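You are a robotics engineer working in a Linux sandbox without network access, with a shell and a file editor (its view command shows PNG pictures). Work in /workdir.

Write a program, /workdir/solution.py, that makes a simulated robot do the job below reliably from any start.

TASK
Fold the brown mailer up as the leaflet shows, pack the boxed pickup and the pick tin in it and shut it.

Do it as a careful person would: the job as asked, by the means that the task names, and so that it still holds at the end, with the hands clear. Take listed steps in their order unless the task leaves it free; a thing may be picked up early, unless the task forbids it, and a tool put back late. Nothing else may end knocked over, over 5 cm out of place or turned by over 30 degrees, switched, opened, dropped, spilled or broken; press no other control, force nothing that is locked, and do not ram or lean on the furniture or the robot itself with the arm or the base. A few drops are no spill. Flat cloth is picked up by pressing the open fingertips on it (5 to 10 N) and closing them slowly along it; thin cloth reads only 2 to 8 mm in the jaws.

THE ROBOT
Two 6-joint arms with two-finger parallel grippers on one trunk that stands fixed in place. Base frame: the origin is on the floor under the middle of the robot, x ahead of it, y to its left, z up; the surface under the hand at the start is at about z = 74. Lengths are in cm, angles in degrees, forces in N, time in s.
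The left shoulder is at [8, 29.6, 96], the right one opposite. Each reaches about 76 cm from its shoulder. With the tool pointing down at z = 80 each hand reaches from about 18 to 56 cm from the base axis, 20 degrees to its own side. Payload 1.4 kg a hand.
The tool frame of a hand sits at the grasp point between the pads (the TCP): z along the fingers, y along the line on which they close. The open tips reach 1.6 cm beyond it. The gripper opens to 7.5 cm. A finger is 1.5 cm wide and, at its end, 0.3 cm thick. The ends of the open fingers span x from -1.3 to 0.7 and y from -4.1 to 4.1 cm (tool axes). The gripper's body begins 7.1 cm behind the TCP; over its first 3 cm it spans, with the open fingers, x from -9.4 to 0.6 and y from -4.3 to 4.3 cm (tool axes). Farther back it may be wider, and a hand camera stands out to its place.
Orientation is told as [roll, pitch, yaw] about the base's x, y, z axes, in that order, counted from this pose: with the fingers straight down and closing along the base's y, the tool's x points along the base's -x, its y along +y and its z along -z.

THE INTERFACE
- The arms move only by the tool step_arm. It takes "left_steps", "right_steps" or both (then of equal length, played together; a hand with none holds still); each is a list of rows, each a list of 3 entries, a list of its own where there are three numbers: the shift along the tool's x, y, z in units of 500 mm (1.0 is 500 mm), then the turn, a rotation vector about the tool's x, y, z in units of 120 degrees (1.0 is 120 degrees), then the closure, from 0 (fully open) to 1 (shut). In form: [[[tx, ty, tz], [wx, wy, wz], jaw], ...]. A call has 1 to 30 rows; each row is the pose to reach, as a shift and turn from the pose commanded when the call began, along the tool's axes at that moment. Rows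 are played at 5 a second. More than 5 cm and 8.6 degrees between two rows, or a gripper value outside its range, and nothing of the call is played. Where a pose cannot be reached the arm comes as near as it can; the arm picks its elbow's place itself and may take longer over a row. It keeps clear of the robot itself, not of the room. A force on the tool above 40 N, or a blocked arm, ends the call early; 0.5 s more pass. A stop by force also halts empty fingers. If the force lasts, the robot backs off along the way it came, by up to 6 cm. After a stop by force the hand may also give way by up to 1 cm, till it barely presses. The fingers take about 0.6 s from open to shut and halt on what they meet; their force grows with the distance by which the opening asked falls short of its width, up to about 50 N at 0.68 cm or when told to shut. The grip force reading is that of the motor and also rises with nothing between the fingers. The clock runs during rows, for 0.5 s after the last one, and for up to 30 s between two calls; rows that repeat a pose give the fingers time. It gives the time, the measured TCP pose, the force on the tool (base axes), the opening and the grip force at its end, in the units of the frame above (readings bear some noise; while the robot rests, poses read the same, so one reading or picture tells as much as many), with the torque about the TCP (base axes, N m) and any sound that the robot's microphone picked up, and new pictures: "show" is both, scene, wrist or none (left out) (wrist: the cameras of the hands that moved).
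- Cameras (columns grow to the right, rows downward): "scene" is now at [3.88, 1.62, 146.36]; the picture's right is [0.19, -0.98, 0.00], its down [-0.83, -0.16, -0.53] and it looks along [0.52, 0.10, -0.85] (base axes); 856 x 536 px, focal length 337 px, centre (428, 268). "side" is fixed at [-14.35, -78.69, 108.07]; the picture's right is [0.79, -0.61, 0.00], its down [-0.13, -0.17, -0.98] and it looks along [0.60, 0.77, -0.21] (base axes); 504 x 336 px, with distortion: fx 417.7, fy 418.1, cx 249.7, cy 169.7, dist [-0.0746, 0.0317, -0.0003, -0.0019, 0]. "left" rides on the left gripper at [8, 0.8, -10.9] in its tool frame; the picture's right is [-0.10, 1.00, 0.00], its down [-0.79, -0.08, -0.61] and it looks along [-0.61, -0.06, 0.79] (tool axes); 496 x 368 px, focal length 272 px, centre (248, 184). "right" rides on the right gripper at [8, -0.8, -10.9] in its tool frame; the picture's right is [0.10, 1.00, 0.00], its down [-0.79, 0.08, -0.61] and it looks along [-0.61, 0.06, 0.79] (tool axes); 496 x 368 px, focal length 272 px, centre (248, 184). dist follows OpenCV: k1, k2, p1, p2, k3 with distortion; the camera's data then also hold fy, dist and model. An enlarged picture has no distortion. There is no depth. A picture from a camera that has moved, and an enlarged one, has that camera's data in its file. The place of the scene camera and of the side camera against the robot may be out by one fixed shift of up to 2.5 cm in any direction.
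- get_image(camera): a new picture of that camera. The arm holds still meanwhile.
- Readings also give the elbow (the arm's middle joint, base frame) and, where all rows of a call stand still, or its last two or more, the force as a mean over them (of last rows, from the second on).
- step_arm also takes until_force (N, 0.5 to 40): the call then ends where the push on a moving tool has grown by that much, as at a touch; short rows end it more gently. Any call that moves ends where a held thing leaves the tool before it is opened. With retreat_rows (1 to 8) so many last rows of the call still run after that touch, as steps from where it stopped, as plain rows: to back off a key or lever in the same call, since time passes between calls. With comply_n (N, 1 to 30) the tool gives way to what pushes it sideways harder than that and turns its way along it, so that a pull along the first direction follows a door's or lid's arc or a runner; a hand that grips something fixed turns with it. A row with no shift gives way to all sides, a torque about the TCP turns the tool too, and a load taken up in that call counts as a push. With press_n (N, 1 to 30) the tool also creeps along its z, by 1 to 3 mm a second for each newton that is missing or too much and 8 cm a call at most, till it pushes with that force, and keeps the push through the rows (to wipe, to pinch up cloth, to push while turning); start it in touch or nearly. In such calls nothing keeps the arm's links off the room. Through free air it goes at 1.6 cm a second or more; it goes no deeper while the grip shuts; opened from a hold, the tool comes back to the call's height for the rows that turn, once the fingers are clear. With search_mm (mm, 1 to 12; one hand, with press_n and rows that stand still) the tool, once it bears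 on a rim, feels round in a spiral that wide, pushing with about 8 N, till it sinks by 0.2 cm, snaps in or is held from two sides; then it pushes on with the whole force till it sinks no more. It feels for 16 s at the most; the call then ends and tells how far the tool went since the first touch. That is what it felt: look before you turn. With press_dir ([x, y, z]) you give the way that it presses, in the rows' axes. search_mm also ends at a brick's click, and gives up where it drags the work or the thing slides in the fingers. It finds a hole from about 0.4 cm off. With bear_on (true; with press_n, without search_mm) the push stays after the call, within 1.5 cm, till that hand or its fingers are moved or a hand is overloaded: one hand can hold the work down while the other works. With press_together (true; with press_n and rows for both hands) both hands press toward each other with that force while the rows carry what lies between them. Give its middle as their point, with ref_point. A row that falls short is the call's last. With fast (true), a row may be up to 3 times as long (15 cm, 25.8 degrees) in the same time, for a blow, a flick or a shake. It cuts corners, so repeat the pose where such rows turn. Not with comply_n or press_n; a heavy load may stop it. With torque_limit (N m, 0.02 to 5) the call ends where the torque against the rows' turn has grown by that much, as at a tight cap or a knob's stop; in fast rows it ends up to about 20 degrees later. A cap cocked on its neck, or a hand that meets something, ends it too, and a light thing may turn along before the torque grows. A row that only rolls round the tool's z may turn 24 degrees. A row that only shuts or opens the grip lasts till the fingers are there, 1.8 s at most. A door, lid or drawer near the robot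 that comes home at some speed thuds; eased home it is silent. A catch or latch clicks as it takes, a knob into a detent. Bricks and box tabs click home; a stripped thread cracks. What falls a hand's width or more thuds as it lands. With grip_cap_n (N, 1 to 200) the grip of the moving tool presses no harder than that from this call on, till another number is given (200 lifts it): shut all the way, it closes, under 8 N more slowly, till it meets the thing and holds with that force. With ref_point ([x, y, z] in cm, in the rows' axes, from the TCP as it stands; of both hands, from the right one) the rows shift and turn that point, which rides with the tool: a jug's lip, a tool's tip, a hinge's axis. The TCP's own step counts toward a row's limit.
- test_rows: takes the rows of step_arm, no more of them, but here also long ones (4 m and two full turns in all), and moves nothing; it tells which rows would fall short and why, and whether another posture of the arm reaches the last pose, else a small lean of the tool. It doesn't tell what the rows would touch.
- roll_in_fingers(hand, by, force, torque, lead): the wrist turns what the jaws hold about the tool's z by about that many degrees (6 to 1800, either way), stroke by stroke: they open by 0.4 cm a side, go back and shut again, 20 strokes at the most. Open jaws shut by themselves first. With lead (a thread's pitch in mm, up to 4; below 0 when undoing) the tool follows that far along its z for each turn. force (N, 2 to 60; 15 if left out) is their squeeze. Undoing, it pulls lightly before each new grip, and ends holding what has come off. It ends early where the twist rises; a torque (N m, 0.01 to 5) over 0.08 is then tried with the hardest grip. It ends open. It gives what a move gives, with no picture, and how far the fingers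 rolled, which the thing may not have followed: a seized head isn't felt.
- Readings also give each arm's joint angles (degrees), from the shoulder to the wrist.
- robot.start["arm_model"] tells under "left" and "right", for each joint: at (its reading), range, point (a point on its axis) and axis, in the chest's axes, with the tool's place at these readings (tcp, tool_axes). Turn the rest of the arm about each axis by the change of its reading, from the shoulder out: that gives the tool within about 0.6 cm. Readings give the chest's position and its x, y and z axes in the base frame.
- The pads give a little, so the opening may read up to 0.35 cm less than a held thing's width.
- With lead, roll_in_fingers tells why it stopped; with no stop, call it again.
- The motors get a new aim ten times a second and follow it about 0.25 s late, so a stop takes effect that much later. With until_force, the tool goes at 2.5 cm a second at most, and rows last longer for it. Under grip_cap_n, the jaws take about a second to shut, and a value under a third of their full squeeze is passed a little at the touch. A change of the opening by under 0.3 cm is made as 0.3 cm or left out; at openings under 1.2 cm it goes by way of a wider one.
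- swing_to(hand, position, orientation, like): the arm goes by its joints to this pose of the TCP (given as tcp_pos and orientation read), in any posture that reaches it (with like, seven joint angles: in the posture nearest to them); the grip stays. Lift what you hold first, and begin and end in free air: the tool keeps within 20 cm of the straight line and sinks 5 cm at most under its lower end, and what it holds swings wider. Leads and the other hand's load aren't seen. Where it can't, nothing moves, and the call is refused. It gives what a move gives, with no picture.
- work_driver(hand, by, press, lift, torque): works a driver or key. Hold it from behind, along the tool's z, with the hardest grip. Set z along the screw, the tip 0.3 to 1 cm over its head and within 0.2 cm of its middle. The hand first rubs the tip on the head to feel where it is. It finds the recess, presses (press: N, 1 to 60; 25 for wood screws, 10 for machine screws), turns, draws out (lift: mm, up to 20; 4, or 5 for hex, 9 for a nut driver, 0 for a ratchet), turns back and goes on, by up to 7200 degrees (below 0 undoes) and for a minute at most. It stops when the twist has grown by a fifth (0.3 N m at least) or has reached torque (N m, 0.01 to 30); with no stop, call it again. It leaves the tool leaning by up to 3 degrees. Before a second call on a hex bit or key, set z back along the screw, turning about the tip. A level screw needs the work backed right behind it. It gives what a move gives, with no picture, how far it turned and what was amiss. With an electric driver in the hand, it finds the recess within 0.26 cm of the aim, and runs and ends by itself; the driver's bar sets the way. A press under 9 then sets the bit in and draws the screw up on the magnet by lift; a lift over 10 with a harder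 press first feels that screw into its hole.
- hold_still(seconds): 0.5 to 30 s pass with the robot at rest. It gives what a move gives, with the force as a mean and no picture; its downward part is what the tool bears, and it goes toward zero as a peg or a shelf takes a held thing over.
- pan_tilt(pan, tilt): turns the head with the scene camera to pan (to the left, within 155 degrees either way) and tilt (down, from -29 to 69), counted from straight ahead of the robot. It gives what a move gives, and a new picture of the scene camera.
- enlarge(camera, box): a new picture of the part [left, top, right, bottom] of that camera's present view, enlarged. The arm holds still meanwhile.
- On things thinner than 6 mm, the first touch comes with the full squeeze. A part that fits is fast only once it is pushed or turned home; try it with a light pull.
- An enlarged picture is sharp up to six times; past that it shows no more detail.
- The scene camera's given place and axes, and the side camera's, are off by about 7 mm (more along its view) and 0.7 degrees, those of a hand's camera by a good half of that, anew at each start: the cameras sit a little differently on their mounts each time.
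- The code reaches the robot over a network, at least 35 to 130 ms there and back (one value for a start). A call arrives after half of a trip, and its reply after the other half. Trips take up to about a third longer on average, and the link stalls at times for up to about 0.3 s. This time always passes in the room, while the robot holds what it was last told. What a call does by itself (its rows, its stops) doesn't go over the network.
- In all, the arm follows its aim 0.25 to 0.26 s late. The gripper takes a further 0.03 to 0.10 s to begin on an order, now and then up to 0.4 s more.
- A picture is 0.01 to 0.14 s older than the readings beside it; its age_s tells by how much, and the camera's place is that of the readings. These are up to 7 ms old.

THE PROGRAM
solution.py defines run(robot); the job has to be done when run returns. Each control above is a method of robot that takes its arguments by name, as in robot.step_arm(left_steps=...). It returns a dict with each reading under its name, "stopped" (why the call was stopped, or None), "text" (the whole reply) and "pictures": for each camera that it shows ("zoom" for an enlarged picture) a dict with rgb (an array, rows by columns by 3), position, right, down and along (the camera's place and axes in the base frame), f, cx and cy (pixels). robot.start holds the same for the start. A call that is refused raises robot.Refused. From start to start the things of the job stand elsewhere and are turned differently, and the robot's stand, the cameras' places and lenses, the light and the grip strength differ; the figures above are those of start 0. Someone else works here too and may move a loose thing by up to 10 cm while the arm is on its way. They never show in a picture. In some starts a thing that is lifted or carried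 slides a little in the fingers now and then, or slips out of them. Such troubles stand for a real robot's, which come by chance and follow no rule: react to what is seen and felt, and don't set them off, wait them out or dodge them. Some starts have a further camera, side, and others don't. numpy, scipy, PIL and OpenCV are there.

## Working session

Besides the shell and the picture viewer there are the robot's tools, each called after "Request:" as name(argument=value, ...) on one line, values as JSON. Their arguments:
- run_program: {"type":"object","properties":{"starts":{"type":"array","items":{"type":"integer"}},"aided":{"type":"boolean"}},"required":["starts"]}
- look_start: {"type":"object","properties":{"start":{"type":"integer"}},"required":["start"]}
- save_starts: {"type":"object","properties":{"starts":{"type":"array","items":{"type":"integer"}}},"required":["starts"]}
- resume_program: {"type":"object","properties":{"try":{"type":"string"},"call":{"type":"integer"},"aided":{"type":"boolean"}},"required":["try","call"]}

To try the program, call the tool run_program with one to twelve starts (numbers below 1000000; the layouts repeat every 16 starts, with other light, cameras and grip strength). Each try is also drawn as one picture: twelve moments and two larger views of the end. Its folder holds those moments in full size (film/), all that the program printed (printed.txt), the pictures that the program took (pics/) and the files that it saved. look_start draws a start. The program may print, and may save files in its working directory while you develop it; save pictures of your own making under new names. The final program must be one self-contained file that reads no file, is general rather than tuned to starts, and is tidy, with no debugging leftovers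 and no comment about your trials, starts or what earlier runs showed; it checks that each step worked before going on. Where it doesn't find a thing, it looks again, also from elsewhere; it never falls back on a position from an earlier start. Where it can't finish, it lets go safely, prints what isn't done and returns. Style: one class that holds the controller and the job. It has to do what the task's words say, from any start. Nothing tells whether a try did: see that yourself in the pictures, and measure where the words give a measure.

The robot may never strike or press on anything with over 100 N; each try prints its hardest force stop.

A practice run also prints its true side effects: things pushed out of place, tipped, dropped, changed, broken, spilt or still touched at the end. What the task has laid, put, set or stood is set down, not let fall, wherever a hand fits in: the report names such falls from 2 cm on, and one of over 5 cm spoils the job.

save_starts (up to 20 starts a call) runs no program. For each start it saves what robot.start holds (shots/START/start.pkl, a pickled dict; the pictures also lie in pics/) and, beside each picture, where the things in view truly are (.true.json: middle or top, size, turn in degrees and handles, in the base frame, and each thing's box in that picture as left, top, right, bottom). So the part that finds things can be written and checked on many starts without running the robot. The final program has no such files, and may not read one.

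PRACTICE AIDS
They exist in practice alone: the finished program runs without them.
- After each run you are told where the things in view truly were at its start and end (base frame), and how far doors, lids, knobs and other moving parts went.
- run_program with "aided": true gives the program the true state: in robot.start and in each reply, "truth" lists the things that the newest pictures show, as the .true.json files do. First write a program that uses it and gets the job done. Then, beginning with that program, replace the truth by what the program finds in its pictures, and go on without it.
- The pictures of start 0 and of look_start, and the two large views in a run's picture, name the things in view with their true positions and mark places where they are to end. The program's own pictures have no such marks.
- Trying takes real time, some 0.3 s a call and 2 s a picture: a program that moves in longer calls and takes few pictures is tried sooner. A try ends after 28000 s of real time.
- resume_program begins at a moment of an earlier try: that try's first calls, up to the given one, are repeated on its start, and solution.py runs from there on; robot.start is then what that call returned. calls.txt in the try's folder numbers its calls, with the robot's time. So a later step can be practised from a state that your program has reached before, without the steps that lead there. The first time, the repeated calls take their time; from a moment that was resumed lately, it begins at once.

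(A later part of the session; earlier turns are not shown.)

```bash
cd /workdir && dev/l 4
```

```text
== runs/105_start1
plan -1 1:33,-12 2:39.5,0 9:38.5,-2 10:39.5,-10 11:39.5,0
  heard 53 set_down:1358  thud
  item -1 None
  item -1 None
  item -1 None
  item -1 None
  item -1 None
NOT DONE the boxed pickup was not found
== runs/105_start12
plan 1 1:29.5,0 2:39.5,0
  miss F14,12 [ 0.6 -1.1 -3.3] F10,15 ..4
slide_blank 60 (29.3 -0.4 -89)   
slide_blank 90 (29.3 -0.4 -89)   
  pried Rw 9/10
raise_backR 127 (28.4 1.1 -89)    front=28 back=81 Rw=13
  miss F18,16 [ 1.3 -0.3  0.7] F12,15 ..3
slide_blank 145 (39.3 0.1 -90)    front=19 back=76
crease_backR 159 (39.2 0.3 -90)    back=96 Rbe=-30 Lbe=-38
straighten_wingR 174 (39.1 0.4 -90)    back=81 Rw=-3
raise_frontR 189 (38.8 0.9 -89)    front=64
splay_earR 204 (38.5 1.0 -90)    Rfe=-14
splay_earL 219 (38.2 0.9 -90)    Lfe=-16
raise_frontR 239 (37.9 1.4 -87)    front=93 Rfe=-38 Lfe=-37
fold_earsR 257 (38.0 1.5 -87)    front=82 Rfe=94 Rbe=105/92!
fold_earsL 275 (37.9 1.4 -87)    back=73 Lfe=96 Lbe=90
slide_box 289 (39.2 0.1 -89)   
  pried Ri 16/13
  heard 322 press_tabs:1124  click, click
fold_sideR 331 (39.2 0.4 -89)    front=86 back=88 Ro=90 Rt=86 Ri=94
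  pried Li 15/10
  heard 354 press_tabs:1124  click, click
fold_sideL 363 (38.9 0.0 -89)    Lo=90 Lt=86 Li=94/90!
packR 382 (38.7 -0.4 -87)   
packL 402 (38.6 -0.2 -88)   
fold_tuckR 424 (38.9 -0.7 -89)    tuck=77
fold_wingR 439 (38.9 -0.5 -88)    Rw=94
fold_wingL 454 (38.7 -0.5 -89)    Lw=113/101!
shut_lidR 466 (38.6 -0.6 -89)    back=92 lid=91 tuck=87
END 466 [[38.0, -4.1, 75.1], [38.5, 3.0, 75.6]]
== runs/105_start6
plan 1 1:32.5,0 2:39.5,0
  item -1 [-2.7  0.6 -1.7]
  item -1 [ 0.7 -0.4 -0.4]
  item -1 [ 1.  -0.7 -0.8]
  miss F14,13 [-0.3  1.2 13.6] F22,12 ..4
slide_blank 67 (31.7 0.5 -89)   
slide_blank 97 (31.7 0.5 -89)   
  pried Rw 10/11
raise_backR 134 (31.1 1.4 -89)    front=23 back=81 lid=6 Rw=13
  miss F15,18 [ 0.9 -0.3  0. ] F10,4 ..3
slide_blank 151 (39.1 0.4 -89)    front=18 back=76
crease_backR 165 (39.1 0.4 -89)    back=97 Rbe=-28 Lbe=-34
straighten_wingR 180 (39.0 0.5 -89)    back=81 lid=2 Rw=-4
raise_frontR 195 (39.0 0.9 -88)    front=62
splay_earR 210 (38.9 1.0 -88)    Rfe=-15
splay_earL 225 (38.5 0.7 -89)    Lfe=-14
raise_frontR 245 (38.2 1.1 -87)    front=94 Rfe=-39 Lfe=-39
fold_earsR 263 (38.2 1.2 -87)    front=82 Rfe=92 Rbe=94
fold_earsL 281 (38.1 1.1 -87)    back=71 Lfe=95 Lbe=90
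  pried Ri 15/13
  heard 314 press_tabs:1124  click, click
fold_sideR 323 (38.2 1.3 -86)    front=88 back=89 Ro=90 Rt=86 Ri=94
  pried Li 14/11
  STOP 333 fold_side:1293 stopped in row 14 (left hand): the force on the tool passed its limit 
  upset stopped in row 14 (left hand): the force on the tool passed its limit at 40 N (the readings are from after the stop); the commanded pose is now the measured one w 0.0 0.0
fold_sideL 340 (38.2 1.2 -86)    Lt=4 Li=13
  pried Li 22/20
  heard 368 press_tabs:1124  click, click
fold_sideL 377 (38.0 1.2 -86)    Lo=89 Lt=86/82! Li=94
packR 396 (37.9 0.9 -85)   
slide_box 413 (38.3 0.4 -89)   
packL 430 (38.2 0.5 -89)   
fold_tuckR 452 (38.7 0.2 -89)    tuck=76
fold_wingR 467 (39.0 0.2 -89)    Rw=99
fold_wingL 482 (38.8 0.1 -89)  fit [0.8 0.4 0. ]  Lw=111/103!
shut_lidR 494 (38.9 0.1 -90)    lid=91 tuck=90
END 494 [[39.6, -2.9, 75.1], [39.6, 3.6, 75.6]]
== runs/105_start7
plan -1 1:29,4 2:39.5,0 4:38.5,0 8:39.5,0 9:38.5,12 10:39.5,0 12:38.5,0
  miss F10,17 [0.6 3.2 4.8] F7,11 ..4
slide_blank 68 (28.3 4.4 -91)   
slide_blank 98 (28.3 4.4 -91)   
  pried Lw 12/12
raise_backL 135 (27.7 3.3 -91)    front=27 back=82 Lw=15
  miss F21,12 [ 5.7 -1.1  2.6] F16,18 ..4
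slide_blank 158 (37.0 0.4 -95)    front=20 back=68
  miss F15,17 [ 0.2 -0.4  2.3] F14,5 ..3
slide_blank 172 (39.5 0.1 -90)   
crease_backL 186 (39.5 0.0 -90)    back=91 Rbe=-26 Lbe=-21
straighten_wingL 201 (39.4 -0.1 -90)    back=83 Lw=-2
raise_frontL 216 (39.0 -0.4 -91)    front=64
splay_earR 231 (39.0 -0.3 -91)    Rfe=-15
splay_earL 246 (38.8 -0.4 -91)    Lfe=-15
raise_frontL 266 (38.6 -0.8 -94)    front=94 Rfe=-38 Lfe=-36
slide_box 280 (39.1 -0.2 -90)   
fold_earsL 298 (39.0 -0.3 -90)    front=82 back=77 Lfe=92 Lbe=93
slide_box 312 (37.8 11.9 -89)   
fold_earsR 330 (37.9 11.9 -90)    back=68 Rfe=84 Rbe=92
slide_box 344 (39.3 0.0 -89)    back=73
  pried Li 14/14
  heard 376 press_tabs:1124  click, click
fold_sideL 385 (39.3 -0.1 -89)    front=87 back=88 Lo=90 Lt=86 Li=94/90!
  pried Ri 16/13
  heard 411 press_tabs:1124  click, click
fold_sideR 420 (39.3 0.2 -88)    Ro=90 Rt=86 Ri=94
packR 439 (39.3 0.1 -88)   
  item -1 [ 1.  -0.1 -1.3]
packL 459 (39.1 0.3 -89)   
fold_tuckR 481 (39.0 -0.2 -90)  fit [0.8 0.3 0. ]  tuck=76
fold_wingR 496 (38.6 -0.2 -89)  fit [0.9 0.3 0. ]  Rw=111/101!
fold_wingL 511 (38.6 -0.2 -90)    Lw=97
shut_lidR 523 (38.7 -0.2 -90)    lid=92 tuck=90
END 523 [[38.7, -3.5, 75.1], [38.8, 3.4, 75.6]]
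```

```bash
cd /workdir; ls; wc -l src/*; ls runs | tail -15
```

```text
__pycache__
dev
old
pics
runs
shots
solution.py
src
start0
  364 src/00_head.py
  116 src/10_motion.py
  170 src/20_fit.py
   97 src/25_find.py
   99 src/27_look.py
  142 src/30_setup.py
  315 src/40_fold.py
   98 src/50_pack.py
   92 src/60_close.py
   67 src/70_job.py
   11 src/90_run.py
 1571 total
100_start3
100_start6
100_start7
100_start8
101_start1
102_start1
103_start1
103_start12
103_start6
103_start7
104_start12
105_start1
105_start12
105_start6
105_start7
```

```bash
cd /workdir; cat src/00_head.py src/10_motion.py
```

```text
"""Fold the brown mailer, pack the boxed pickup and the pick tin in it, and shut it.

Lengths are in cm and angles in degrees. The mailer's frame has its origin on the table under the
middle of the floor panel, X to the right, Y toward the lid and Z up.
"""
import re
from collections import namedtuple

import cv2
import numpy as np
from scipy.optimize import least_squares
from scipy.spatial.transform import Rotation

RIGHT, LEFT = 1, -1
NAME = {RIGHT: 'right', LEFT: 'left'}
TABLE = 74.0
UP = np.array([0.0, 0.0, 1.0])
FINGERS_DOWN = np.diag([-1.0, 1.0, -1.0])
TIP = np.array([0.1, 0.0, 1.6])
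PALM = np.array([0.7, 0.0, -6.0])  # the edge between the fingers
CAMERA = np.array([8.0, 0.0, -12.5])  # from the fingertips
WRIST = np.array([-4.3, 0.0, -19.0])
DECK_EDGE = 18.5  # the nearest that a hand's camera may come, for the robot's own body
OPEN = 7.5
CELL = 0.5
MAP = np.stack(np.meshgrid(np.arange(0, 95, CELL), np.arange(-75, 75, CELL), TABLE, indexing='ij'), -1)[:, :, 0]
CARD = 0.3
CARRY = 2.6  # how high over the table an item is carried
FRONT_UP, EAR_IN = 55, 75  # angles from which on these count as folded
HINGE = np.array([0.0, 5.64, 7.05])  # the lid's, when the walls stand

# Stages of rolling a side: the angles of its three creases, where the fingertip bears on the inner wall,
# the hand's lean and its opening. While the fingertip draws away from the creases, the top one bends.
ROLL = ((6, 5, 20, 4.8, 52, 0), (15, 10, 27, 4.6, 55, 0), (30, 12, 30, 4.5, 60, 2), (45, 14, 30, 4.5, 62, 5),
        (60, 15, 30, 4.5, 62, 7.5), (75, 16, 30, 4.5, 58, 7.5), (89, 20, 30, 4.6, 50, 7.5), (90, 35, 32, 4.8, 42, 7.5),
        (90, 50, 33, 5, 35, 7.5), (90, 65, 34, 5.1, 30, 7.5), (90, 80, 38, 5.1, 22, 7), (90, 88, 46, 5, 8, 5.3),
        (90, 92, 58, 4.8, -5, 4))

# Where the hands look at the flat blank from: the fingertips' place (ahead, aside, up) and grip()'s angles.
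SIGHTS = (((2, 17, 12), 90, 0, 0), ((2, 15, 11), 90, 20, 45), ((-2, 15, 11), 130, 35, 0), ((-5, 14, 12), 175, 30, 0),
          ((6, 16, 9), 90, 15, 10), ((0, 14, 13), 90, 50, 10), ((-2, 15, 12), 170, 25, -40))
WIDE = (40, 40, 25, 15, 8, 4, 3, 3)  # how many pixels away a fit seeks edges, round by round

# Each hand's item: its name, its size (a round one has no length), the rim of it that pictures lose, the height
# of the fingertips on it, how much nearer than its middle they take it, and where they put it in the mailer.
Item = namedtuple('Item', 'name length width height rim grip_height nearer berth')
ITEM = {RIGHT: Item('pick tin', 0, 5.4, 1.7, 0.13, 0.55, 0, (3.2, -0.1)),
        LEFT: Item('boxed pickup', 9, 5, 2.7, 0.2, 1.2, 0.5, (-3.2, -0.2))}

# What a step needs of the mailer's place: how far ahead that may be (least, best, most) and, in the mailer's
# frame and for the right hand, points that the table has to bear and points that nothing may stand on.
Site = namedtuple('Site', 'ahead borne clear')
AHEAD, FLOOR = (38.5, 39.5, 41), [(9, -5), (-9, -5)]
FOR_LID = Site((28.5, 32.5, 38.5), [(5, -8), (18.5, 0), (-22.5, 0)],
               [(-14, 22), (-7, 31), (0, 31), (7, 31), *[(x, 28) for x in range(10, 36, 5)]])
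FOR_BACK = Site(AHEAD, [(-22.5, 0), (15, 0)], [(x, 17) for x in range(10, 36, 5)])
FOR_EARS = Site(AHEAD, FLOOR, [(x, min(x, 20)) for x in range(15, 36, 5)])
FOR_SIDE = Site(AHEAD, [*FLOOR, (25.5, 0)], [(x, 9) for x in range(-35, 36, 5)])
FOR_BOX = Site(AHEAD, FLOOR, [(x, 14) for x in range(-35, 36, 5)])

# A waypoint of the fingertips: speed is in cm a row, force is what the hand is to push with there, by that part.
Way = namedtuple('Way', 'point axes gap speed force part', defaults=(0.0, 3.0, (0, 0, 0), TIP))


def vec(*values):
    return np.array(values, float)


def unit(v):
    return v / (np.linalg.norm(v, axis=-1, keepdims=True) + 1e-12)


def turn(v):
    return cv2.Rodrigues(np.radians(np.asarray(v, float)))[0]


def turn_of(matrix):
    return np.degrees(Rotation.from_matrix(matrix).as_rotvec())


def sin(a):
    return np.sin(np.radians(a))


def cos(a):
    return np.cos(np.radians(a))


def atan2(y, x):
    return np.degrees(np.arctan2(y, x))


def wrap(a):
    return (a + 180) % 360 - 180


def tool(fin=90, back=0, side=0):
    """Fingers down with their broad part toward the heading fin; the wrist then leans away from
    that heading by back, and to the right of it by side."""
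    return turn([0, 0, fin]) @ turn([side, 0, 0]) @ turn([0, -back, 0]) @ FINGERS_DOWN


def grip(hand, fin=90, back=0, side=0):
    """tool() as told for the right hand, mirrored for the left one."""
    return tool(fin, back, side) if hand == RIGHT else tool(180 - fin, back, -side)


SQUARE = turn([0, 0, -90])  # the mailer's axes when its lid points away from the robot

# The arm: base turn, upper arm, forearm and wrist link (from the vertical), wrist swing and roll.
UPPER_ARM, FOREARM, WRIST_LINK = 26.4, 25.23, 7.38
WRIST_TO_TCP = vec(4.34, 0, 16.67)
STIFFNESS = vec(250, 300, 220, 15, 14, 9)  # N m a radian
JOINT_STEPS = np.eye(6) + np.pad(np.triu(np.ones((3, 3)), 1), (1, 2))  # how each motor changes those angles


def shoulder(hand):
    return vec(6, -30 * hand, 96)


def joints_of(hand, position, axes):
    """The joint angles for a TCP pose, and how many degrees they keep from the nearest limit."""
    wrist = position - axes @ WRIST_TO_TCP - shoulder(hand)
    heading = atan2(wrist[1], wrist[0])
    local = turn([0, 0, -heading]) @ axes
    link = atan2(local[0, 2], local[2, 2]) % 360
    swing = -np.degrees(np.arcsin(np.clip(local[1, 2], -1, 1)))
    roll = atan2(local[1, 0], local[1, 1])
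    out = np.hypot(wrist[0], wrist[1]) - 2 - WRIST_LINK * sin(link)
    up = wrist[2] - WRIST_LINK * cos(link)
    bend = (out ** 2 + up ** 2 - UPPER_ARM ** 2 - FOREARM ** 2) / (2 * UPPER_ARM * FOREARM)
    elbow = np.degrees(np.arccos(np.clip(bend, -1, 1)))
    upper = atan2(out, up) - atan2(FOREARM * sin(elbow), UPPER_ARM + FOREARM * cos(elbow))
    slack = min(elbow - 12 - 100 * max(bend - 1, 0), 161 - elbow, 88 - abs(link - upper - elbow - 13.75),
                88 - abs(swing), 118 - abs(roll), upper + 88)
    return vec(heading, upper, upper + elbow, link, swing, roll), slack


def pose_of(hand, q):
    out = 2 + UPPER_ARM * sin(q[1]) + FOREARM * sin(q[2]) + WRIST_LINK * sin(q[3])
    up = UPPER_ARM * cos(q[1]) + FOREARM * cos(q[2]) + WRIST_LINK * cos(q[3])
    axes = turn([0, 0, q[0]]) @ turn([0, q[3], 0]) @ turn([q[4], 0, 0]) @ turn([0, 0, q[5]])
    return shoulder(hand) + vec(out * cos(q[0]), out * sin(q[0]), up) + axes @ WRIST_TO_TCP, axes


def turned_by(hand, position, axes, change):
    """A TCP pose after the motors have turned by change."""
    q, _ = joints_of(hand, position, axes)
    before, after = pose_of(hand, q), pose_of(hand, q + change @ JOINT_STEPS)
    return position + after[0] - before[0], after[1] @ before[1].T @ axes


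def pushing(hand, position, axes, force, part):
    """The command that makes the soft joints push with force when the hand is held at this pose."""
    if not np.any(force):
        return position, axes
    nudged = [turned_by(hand, position, axes, step) for step in np.degrees(1e-4) * np.eye(6)]
    torques = np.array([p - position + (a - axes) @ part for p, a in nudged]) / 1e-4 @ force / 100
    return turned_by(hand, position, axes, np.degrees(torques / STIFFNESS))


def within_reach(hand, position, axes):
    """A pose, leaned about the fingertips if a joint would come to its limit."""
    tip = position + axes @ TIP

    def slack(option):
        return joints_of(hand, tip - option @ TIP, option)[1]

    for _ in range(22):
        if slack(axes) > 2.5:
            break
        axes = max((turn(step) @ axes for step in np.vstack([np.eye(3), -np.eye(3)])), key=slack)
    return tip - axes @ TIP, axes


def room(hand, points, axes):
    """The least margin, in degrees of a joint, that an arm keeps with its fingertips at these points."""
    behind = min(-5, (axes @ CAMERA)[0], (axes @ WRIST)[0] - 2)
    return min(min(joints_of(hand, point - axes @ TIP, axes)[1], 5 * (point[0] + behind - DECK_EDGE)) for point in points)


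def easiest(hand, points, options):
    """The first of these tool axes that leaves the arm room at all points, or else the roomiest."""
    return max(options, key=lambda axes: min(room(hand, points, axes), 15))


def clearance(axes, gap):
    """How far the lowest corner of the fingertips lies below their middle."""
    return 0.6 * abs(axes[2, 0]) + (gap / 2 + 0.3) * abs(axes[2, 1])


def blank_panels():
    """The flat blank: for each panel its parent, a point of its crease, the way that it extends
    from there, and its convex outline, which begins and ends on the crease."""
    def both_halves(points):
        return points + [(-x, y) for x, y in reversed(points)]

    panels = {
        'floor': (None, (0, 0), (0, 1), both_halves([(9.33, -5.64), (9.33, 5.64)])),
        'front': ('floor', (0, -5.64), (0, -1), both_halves([(9, -5.64), (9, -12.45)])),
        'back': ('floor', (0, 5.64), (0, 1), both_halves([(9, 5.64), (9, 12.54)])),
        'lid': ('back', (0, 12.54), (0, 1), both_halves([(8.2, 12.54), (8.2, 23.53)])),
        'tuck': ('lid', (0, 23.53), (0, 1), both_halves(
            [(7.7, 23.53), (7.7, 27.65), (7.5, 28.5), (7.1, 29.1), (6.5, 29.5), (5.7, 29.65)]))}
    ear = [(9, 5.8), (14.05, 5.8), (14.05, 10.7), (11.6, 12.03), (9, 12.24)]
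    wing = [(8.2, 12.7), (10.2, 13.3), (11.4, 14.1), (12.2, 14.9), (14.05, 17.3), (14.05, 20.6), (8.2, 22.8)]
    for s in (RIGHT, LEFT):
        for name, parent, outline in (
                ('front ear', 'front', [(x, -y) for x, y in ear]),
                ('back ear', 'back', ear),
                ('wing', 'lid', wing),
                ('outer', 'floor', [(9.33, -5.72), (16.23, -5.72), (16.23, 5.72), (9.33, 5.72)]),
                ('top', ('outer', s), [(16.23, -5.28), (16.92, -5.28), (16.92, 5.28), (16.23, 5.28)]),
                ('inner', ('top', s), [(16.92, -5.28), (23.58, -5.02), (23.58, 5.02), (16.92, 5.28)])):
            panels[name, s] = (parent, (s * outline[0][0], 0), (s, 0), [(s * x, y) for x, y in outline])
    return panels


def outline_samples(panels, step=0.45):
    """Points along the panels' edges: the panel, the point and the edge's outward normal."""
    owners, points, normals = [], [], []
    for index, (name, (_, _, _, outline)) in enumerate(panels.items()):
        corners = np.array(outline, float)
        for a, b in zip(corners, np.roll(corners, -1, 0)):
            normal = unit(vec(b[1] - a[1], a[0] - b[0]))
            normal *= np.sign(normal @ (a - corners.mean(0)))
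            count = max(1, int(np.linalg.norm(b - a) / step))
            for share in (np.arange(count) + 0.5) / count:
                x, y = a + (b - a) * share
                on_notch = y < -12.4 and abs(x) < 1.3
                on_tab = abs(x) > 23.5 and 1.8 < abs(y) < 4.1
                if not (on_notch or on_tab):
                    owners.append(index)
                    points.append((x, y, 0))
                    normals.append((*normal, 0))
    return np.array(owners), np.array(points), np.array(normals)


PANELS = blank_panels()
MIDDLE = vec(0, 4.6, 0)  # of the smallest circle round the flat blank
INDEX = {name: i for i, name in enumerate(PANELS)}
EARS = [(ear, side) for ear in ('front ear', 'back ear') for side in NAME]
PARENT = [INDEX.get(panel[0]) for panel in PANELS.values()]
CREASE = np.array([(*panel[1], 0) for panel in PANELS.values()], float)
CREASE_AXIS = np.cross([(*panel[2], 0) for panel in PANELS.values()], UP)
OUTLINE = [np.array([(x, y, 0) for x, y in panel[3]], float) for panel in PANELS.values()]
EDGE_OWNER, EDGE_POINT, EDGE_NORMAL = outline_samples(PANELS)
CARRIED_BY = np.eye(len(PANELS), dtype=bool)
for _child, _parent in enumerate(PARENT[1:], 1):
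    CARRIED_BY[_child] |= CARRIED_BY[_parent]


def shape_of(blank):
    """Each panel's rotation and shift from flat coordinates, for blank = (x, y, yaw, creases...)."""
    turns, shifts = [turn([0, 0, blank[2]])], [vec(blank[0], blank[1], TABLE + CARD / 2)]
    for i, parent in enumerate(PARENT[1:], 1):
        turns.append(turns[parent] @ turn(CREASE_AXIS[i] * blank[2 + i]))
        shifts.append(shifts[parent] + (turns[parent] - turns[i]) @ CREASE[i])
    return np.array(turns), np.array(shifts)


def panel_hits(shape, eye, points):
    """For rays from eye through points: the nearest panel met, and where (1 is at the point)."""
    nearest, panel = np.full(len(points), np.inf), np.full(len(points), -1)
    for i, (axes, shift) in enumerate(zip(*shape)):
        start, rays = (eye - shift) @ axes, (points - eye) @ axes
        reach = -start[2] / np.where(np.abs(rays[:, 2]) < 1e-9, 1e-9, rays[:, 2])
        hit = start[:2] + reach[:, None] * rays[:, :2]
        corners = OUTLINE[i][:, :2]
        along = np.roll(corners, -1, 0) - corners
        cross = along[:, 0] * (hit[:, 1:] - corners[:, 1]) - along[:, 1] * (hit[:, :1] - corners[:, 0])
        better = ((cross > 0).all(1) | (cross < 0).all(1)) & (reach > 0) & (reach < nearest)
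        nearest[better], panel[better] = reach[better], i
    return panel, nearest


def project(view, points):
    local = (np.asarray(points, float) - view['eye']) @ view['axes']
    return view['centre'] + view['f'] * local[..., :2] / np.maximum(local[..., 2:], 0.1)


def unproject(view, pixels, height):
    """Where the rays through pixels meet the level that lies height over the table."""
    flat = (np.asarray(pixels, float) - view['centre']) / view['f']
    rays = np.concatenate([flat, np.ones_like(flat[..., :1])], -1) @ view['axes'].T
    return view['eye'] + rays * (TABLE + height - view['eye'][2]) / np.minimum(rays[..., 2:], -1e-3)


def cells_of(points):
    """Base coordinates as pixels of the map."""
    return (np.asarray(points)[..., 1::-1] - MAP[0, 0, 1::-1]) / CELL + 0.5


def filled(outlines, size=MAP.shape[:2]):
    """A mask of the convex hulls of these groups of pixels."""
    mask = np.zeros(size, np.uint8)
    for pixels in outlines:
        cv2.fillConvexPoly(mask, cv2.convexHull(np.round(8 * np.clip(pixels - 0.5, -4e3, 4e3)).astype(np.int32)), 1, shift=3)
    return mask > 0


def distance_to(mask):
    """How far each cell of the map lies from a mask; inside it, below zero."""
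    outside, inside = (cv2.distanceTransform(m.astype(np.uint8), cv2.DIST_L2, 5) for m in (~mask, mask))
    return np.clip((outside - inside) * CELL, -99, 99)


def patches(mask):
    """The pixels of each connected part of a mask, the largest first."""
    count, labels, stats, _ = cv2.connectedComponentsWithStats(mask.astype(np.uint8))
    return [np.argwhere(labels == i)[:, ::-1] + 0.5 for i in 1 + np.argsort(-stats[1:count, cv2.CC_STAT_AREA])[:20]]


def sample(image, pixels):
    pixels = np.clip(pixels - 0.5, -9, 9999).astype(np.float32)
    return cv2.remap(image, pixels[..., 0], pixels[..., 1], cv2.INTER_LINEAR,
                     borderMode=cv2.BORDER_CONSTANT, borderValue=(np.nan,) * 4)


# The estimate: each arm's errors (joint zeros, their slopes, its stand, its camera's mount), the
# scene camera's error, and the blank's place and crease angles.
ARM_SPREAD = np.r_[0.7, 1.5, 1.5, 4, 2.5, 3.5, [0.4] * 6, 0.9, 0.9, 0.9, 0.6, 0.8, 0.5, [0.5] * 3, [0.45] * 3]
ARM = {RIGHT: slice(0, 24), LEFT: slice(24, 48)}
SCENE = slice(48, 54)
BLANK = slice(54, 56 + len(PANELS))
PLACE = np.arange(54, 57)
WORK_MIDDLE = vec(36, 0, 80)


def true_pose(hand, position, axes, errors):
    """Where a hand truly is when it reads this pose: its joints' zeros are off and its wrist sags."""
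    q, _ = joints_of(hand, position, axes)
    middle = vec(45 * hand, 45, 140, 170, 0, 0)
    change = errors[:6] + errors[6:12] * np.radians(q - middle)
    change[3] += 0.5 * sin(q[3])
    change[4] += 0.3 * sin(q[4]) * cos(q[3])
    position, axes = turned_by(hand, position, axes, change)
    stand = turn(errors[15:18])
    return WORK_MIDDLE + stand @ (position - WORK_MIDDLE) + errors[12:15], stand @ axes


class Upset(Exception):
    """A step has gone wrong; a fresh look and another try may mend it."""


class Unfinished(Exception):
    """The job can't be finished; it carries what isn't done."""


class MailerJob:
    """The controller and the job."""

    def __init__(self, robot):
        self.robot = robot
        self.reading = dict(robot.start)
        self.command = {hand: self.read_pose(hand) for hand in NAME}
        self.gap = {hand: self.reading[NAME[hand] + '_width'] for hand in NAME}
        spread = np.r_[ARM_SPREAD, ARM_SPREAD, [1.5] * 3, [0.7] * 3, 5, 5, 10, [0.2] * (len(PANELS) - 1)]
        self.state, self.doubt = np.zeros(len(spread)), np.diag(spread ** 2)
        self.scene = robot.start['pictures']['scene']
        self.carrying = False
        self.clicks = 0
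        self.support = self.clearing = self.lead = None
        self.unsure, self.locked, self.creased = set(), set(), set()

    # ------------------------------------------------------------------ moving

    def call(self, control, **arguments):
        reply = getattr(self.robot, control)(**arguments)
        self.reading.update(reply)
        self.clicks += ' '.join(re.findall('heard:.*', reply['text'])).count('click')
        return reply

    def read_pose(self, hand):
        angles = self.reading[NAME[hand] + '_orientation']
        axes = Rotation.from_euler('xyz', angles, degrees=True).as_matrix() @ FINGERS_DOWN
        return vec(*self.reading[NAME[hand] + '_tcp_pos']), axes

    def width(self, hand):
        return self.reading[NAME[hand] + '_width']

    def force(self, hand):
        return np.linalg.norm(self.reading[NAME[hand] + '_wrist_force'])

    def frame(self):
        x, y, yaw = self.state[BLANK][:3]
        return vec(x, y, TABLE), turn([0, 0, yaw])

    def true_tip(self, hand):
        position, axes = true_pose(hand, *self.read_pose(hand), self.state[ARM[hand]])
        return position + axes @ TIP

    def tip(self, hand):
        """The point between a hand's fingertips and the tool's axes, in the mailer's frame."""
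        position, axes = true_pose(hand, *self.read_pose(hand), self.state[ARM[hand]])
        origin, frame = self.frame()
        return (position + axes @ TIP - origin) @ frame, frame.T @ axes

    def at(self, point, axes, gap=0.0, speed=3.0, force=(0, 0, 0)):
        """A waypoint that is told in the mailer's frame."""
        origin, frame = self.frame()
        return Way(origin + frame @ point, frame @ axes, gap, speed, frame @ force)

    def aim(self, hand, point, axes):
        """The pose to command so that the fingertips truly come to point."""
        wanted = point - axes @ TIP
        position, turned = wanted, axes
        for _ in range(4):
            got, got_axes = true_pose(hand, position, turned, self.state[ARM[hand]])
            position, turned = position + wanted - got, axes @ got_axes.T @ turned
        return position, turned

    @staticmethod
    def rows_between(start, end, speed):
        """Evenly spaced rows of (position, axes, gap) that take the fingertips along a straight line."""
        tips = [position + axes @ TIP for position, axes, _ in (start, end)]
        twist = turn_of(start[1].T @ end[1])
        count = int(max(np.linalg.norm(tips[1] - tips[0]) / speed, np.linalg.norm(twist) / min(8, 3 + 2 * speed))) + 1
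        rows = []
        for share in np.arange(1, count + 1) / count:
            axes = start[1] @ turn(twist * share)
            rows.append((tips[0] + (tips[1] - tips[0]) * share - axes @ TIP, axes, start[2] + (end[2] - start[2]) * share))
        return rows

    def rows_to(self, hand, waypoints):
        rows = [(*self.command[hand], self.gap[hand])]
        for point, axes, gap, speed, force, part in waypoints:
            end = within_reach(hand, *pushing(hand, *self.aim(hand, point, axes), force, part))
            for *pose, opening in self.rows_between(rows[-1], (*end, gap), speed):
                rows += self.rows_between(rows[-1], (*within_reach(hand, *pose), opening), speed)
        return rows[1:]

    def play(self, rows, **options):
        """One call of step_arm. Returns the rows that are left, why it stopped and the hands that fell short."""
        count = min(30, max(map(len, rows.values())))
        parts = {hand: (path + path[-1:] * count)[:count] for hand, path in rows.items()}
        steps = {NAME[hand] + '_steps': [
            [((position - self.command[hand][0]) @ self.command[hand][1] / 50).tolist(),
             (turn_of(self.command[hand][1].T @ axes) / 120).tolist(), float(np.clip(1 - gap / OPEN, 0, 1))]
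            for position, axes, gap in part] for hand, part in parts.items()}
        reply = self.call('step_arm', **steps, **options)
        stop = reply['stopped'] or ''
        short = {hand: int(row) for hand in parts
                 for row in re.findall(NAME[hand] + r' hand .*?\(row (\d+).*?short by', reply['text'])}
        count = min([count, *short.values(), *map(int, re.findall(r'row (\d+)', stop)[:1])])
        for hand, part in parts.items():
            self.command[hand], self.gap[hand] = part[count - 1][:2], part[count - 1][2]
        return {hand: path[count:] for hand, path in rows.items() if path[count:]}, stop, short

    def move(self, paths, **options):
        """Take each hand through its waypoints, both hands at once. Card that slips from between the
        fingers, or a few rows that fall short, are no reason to give up."""
        rows = {hand: self.rows_to(hand, waypoints) for hand, waypoints in paths.items()}
        mishaps = 0
        while rows:
            rows, stop, short = self.play(rows, **options)
            for hand in NAME if stop else short:
                ahead = [(*self.command[hand], self.gap[hand])] * bool(stop) + rows.get(hand, [])
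                self.command[hand] = self.read_pose(hand)
                if ahead:
                    rows[hand] = self.rows_between((*self.command[hand], self.gap[hand]), ahead[0], 2.5) + ahead[1:]
            mishaps += bool(stop or short)
            if mishaps > 6 or stop and (self.carrying or 'held thing' not in stop):
                raise Upset(stop or 'a pose is out of reach')

    def go(self, hand, *waypoints, **options):
        self.move({hand: waypoints}, **options)

    def shut(self, hand, way, force):
        """Close the jaws at a waypoint until they rest, which takes a while on card that gives."""
        for _ in range(6):
            before = self.width(hand)
            self.go(hand, *[way._replace(gap=0)] * 3, grip_cap_n=force)
            if before - self.width(hand) < 0.15 or self.width(hand) < CARD + 0.1:
                break

    def wait(self, seconds):
        while seconds > 0:
            self.call('hold_still', seconds=float(np.clip(seconds, 0.5, 30)))
            seconds -= 30
```

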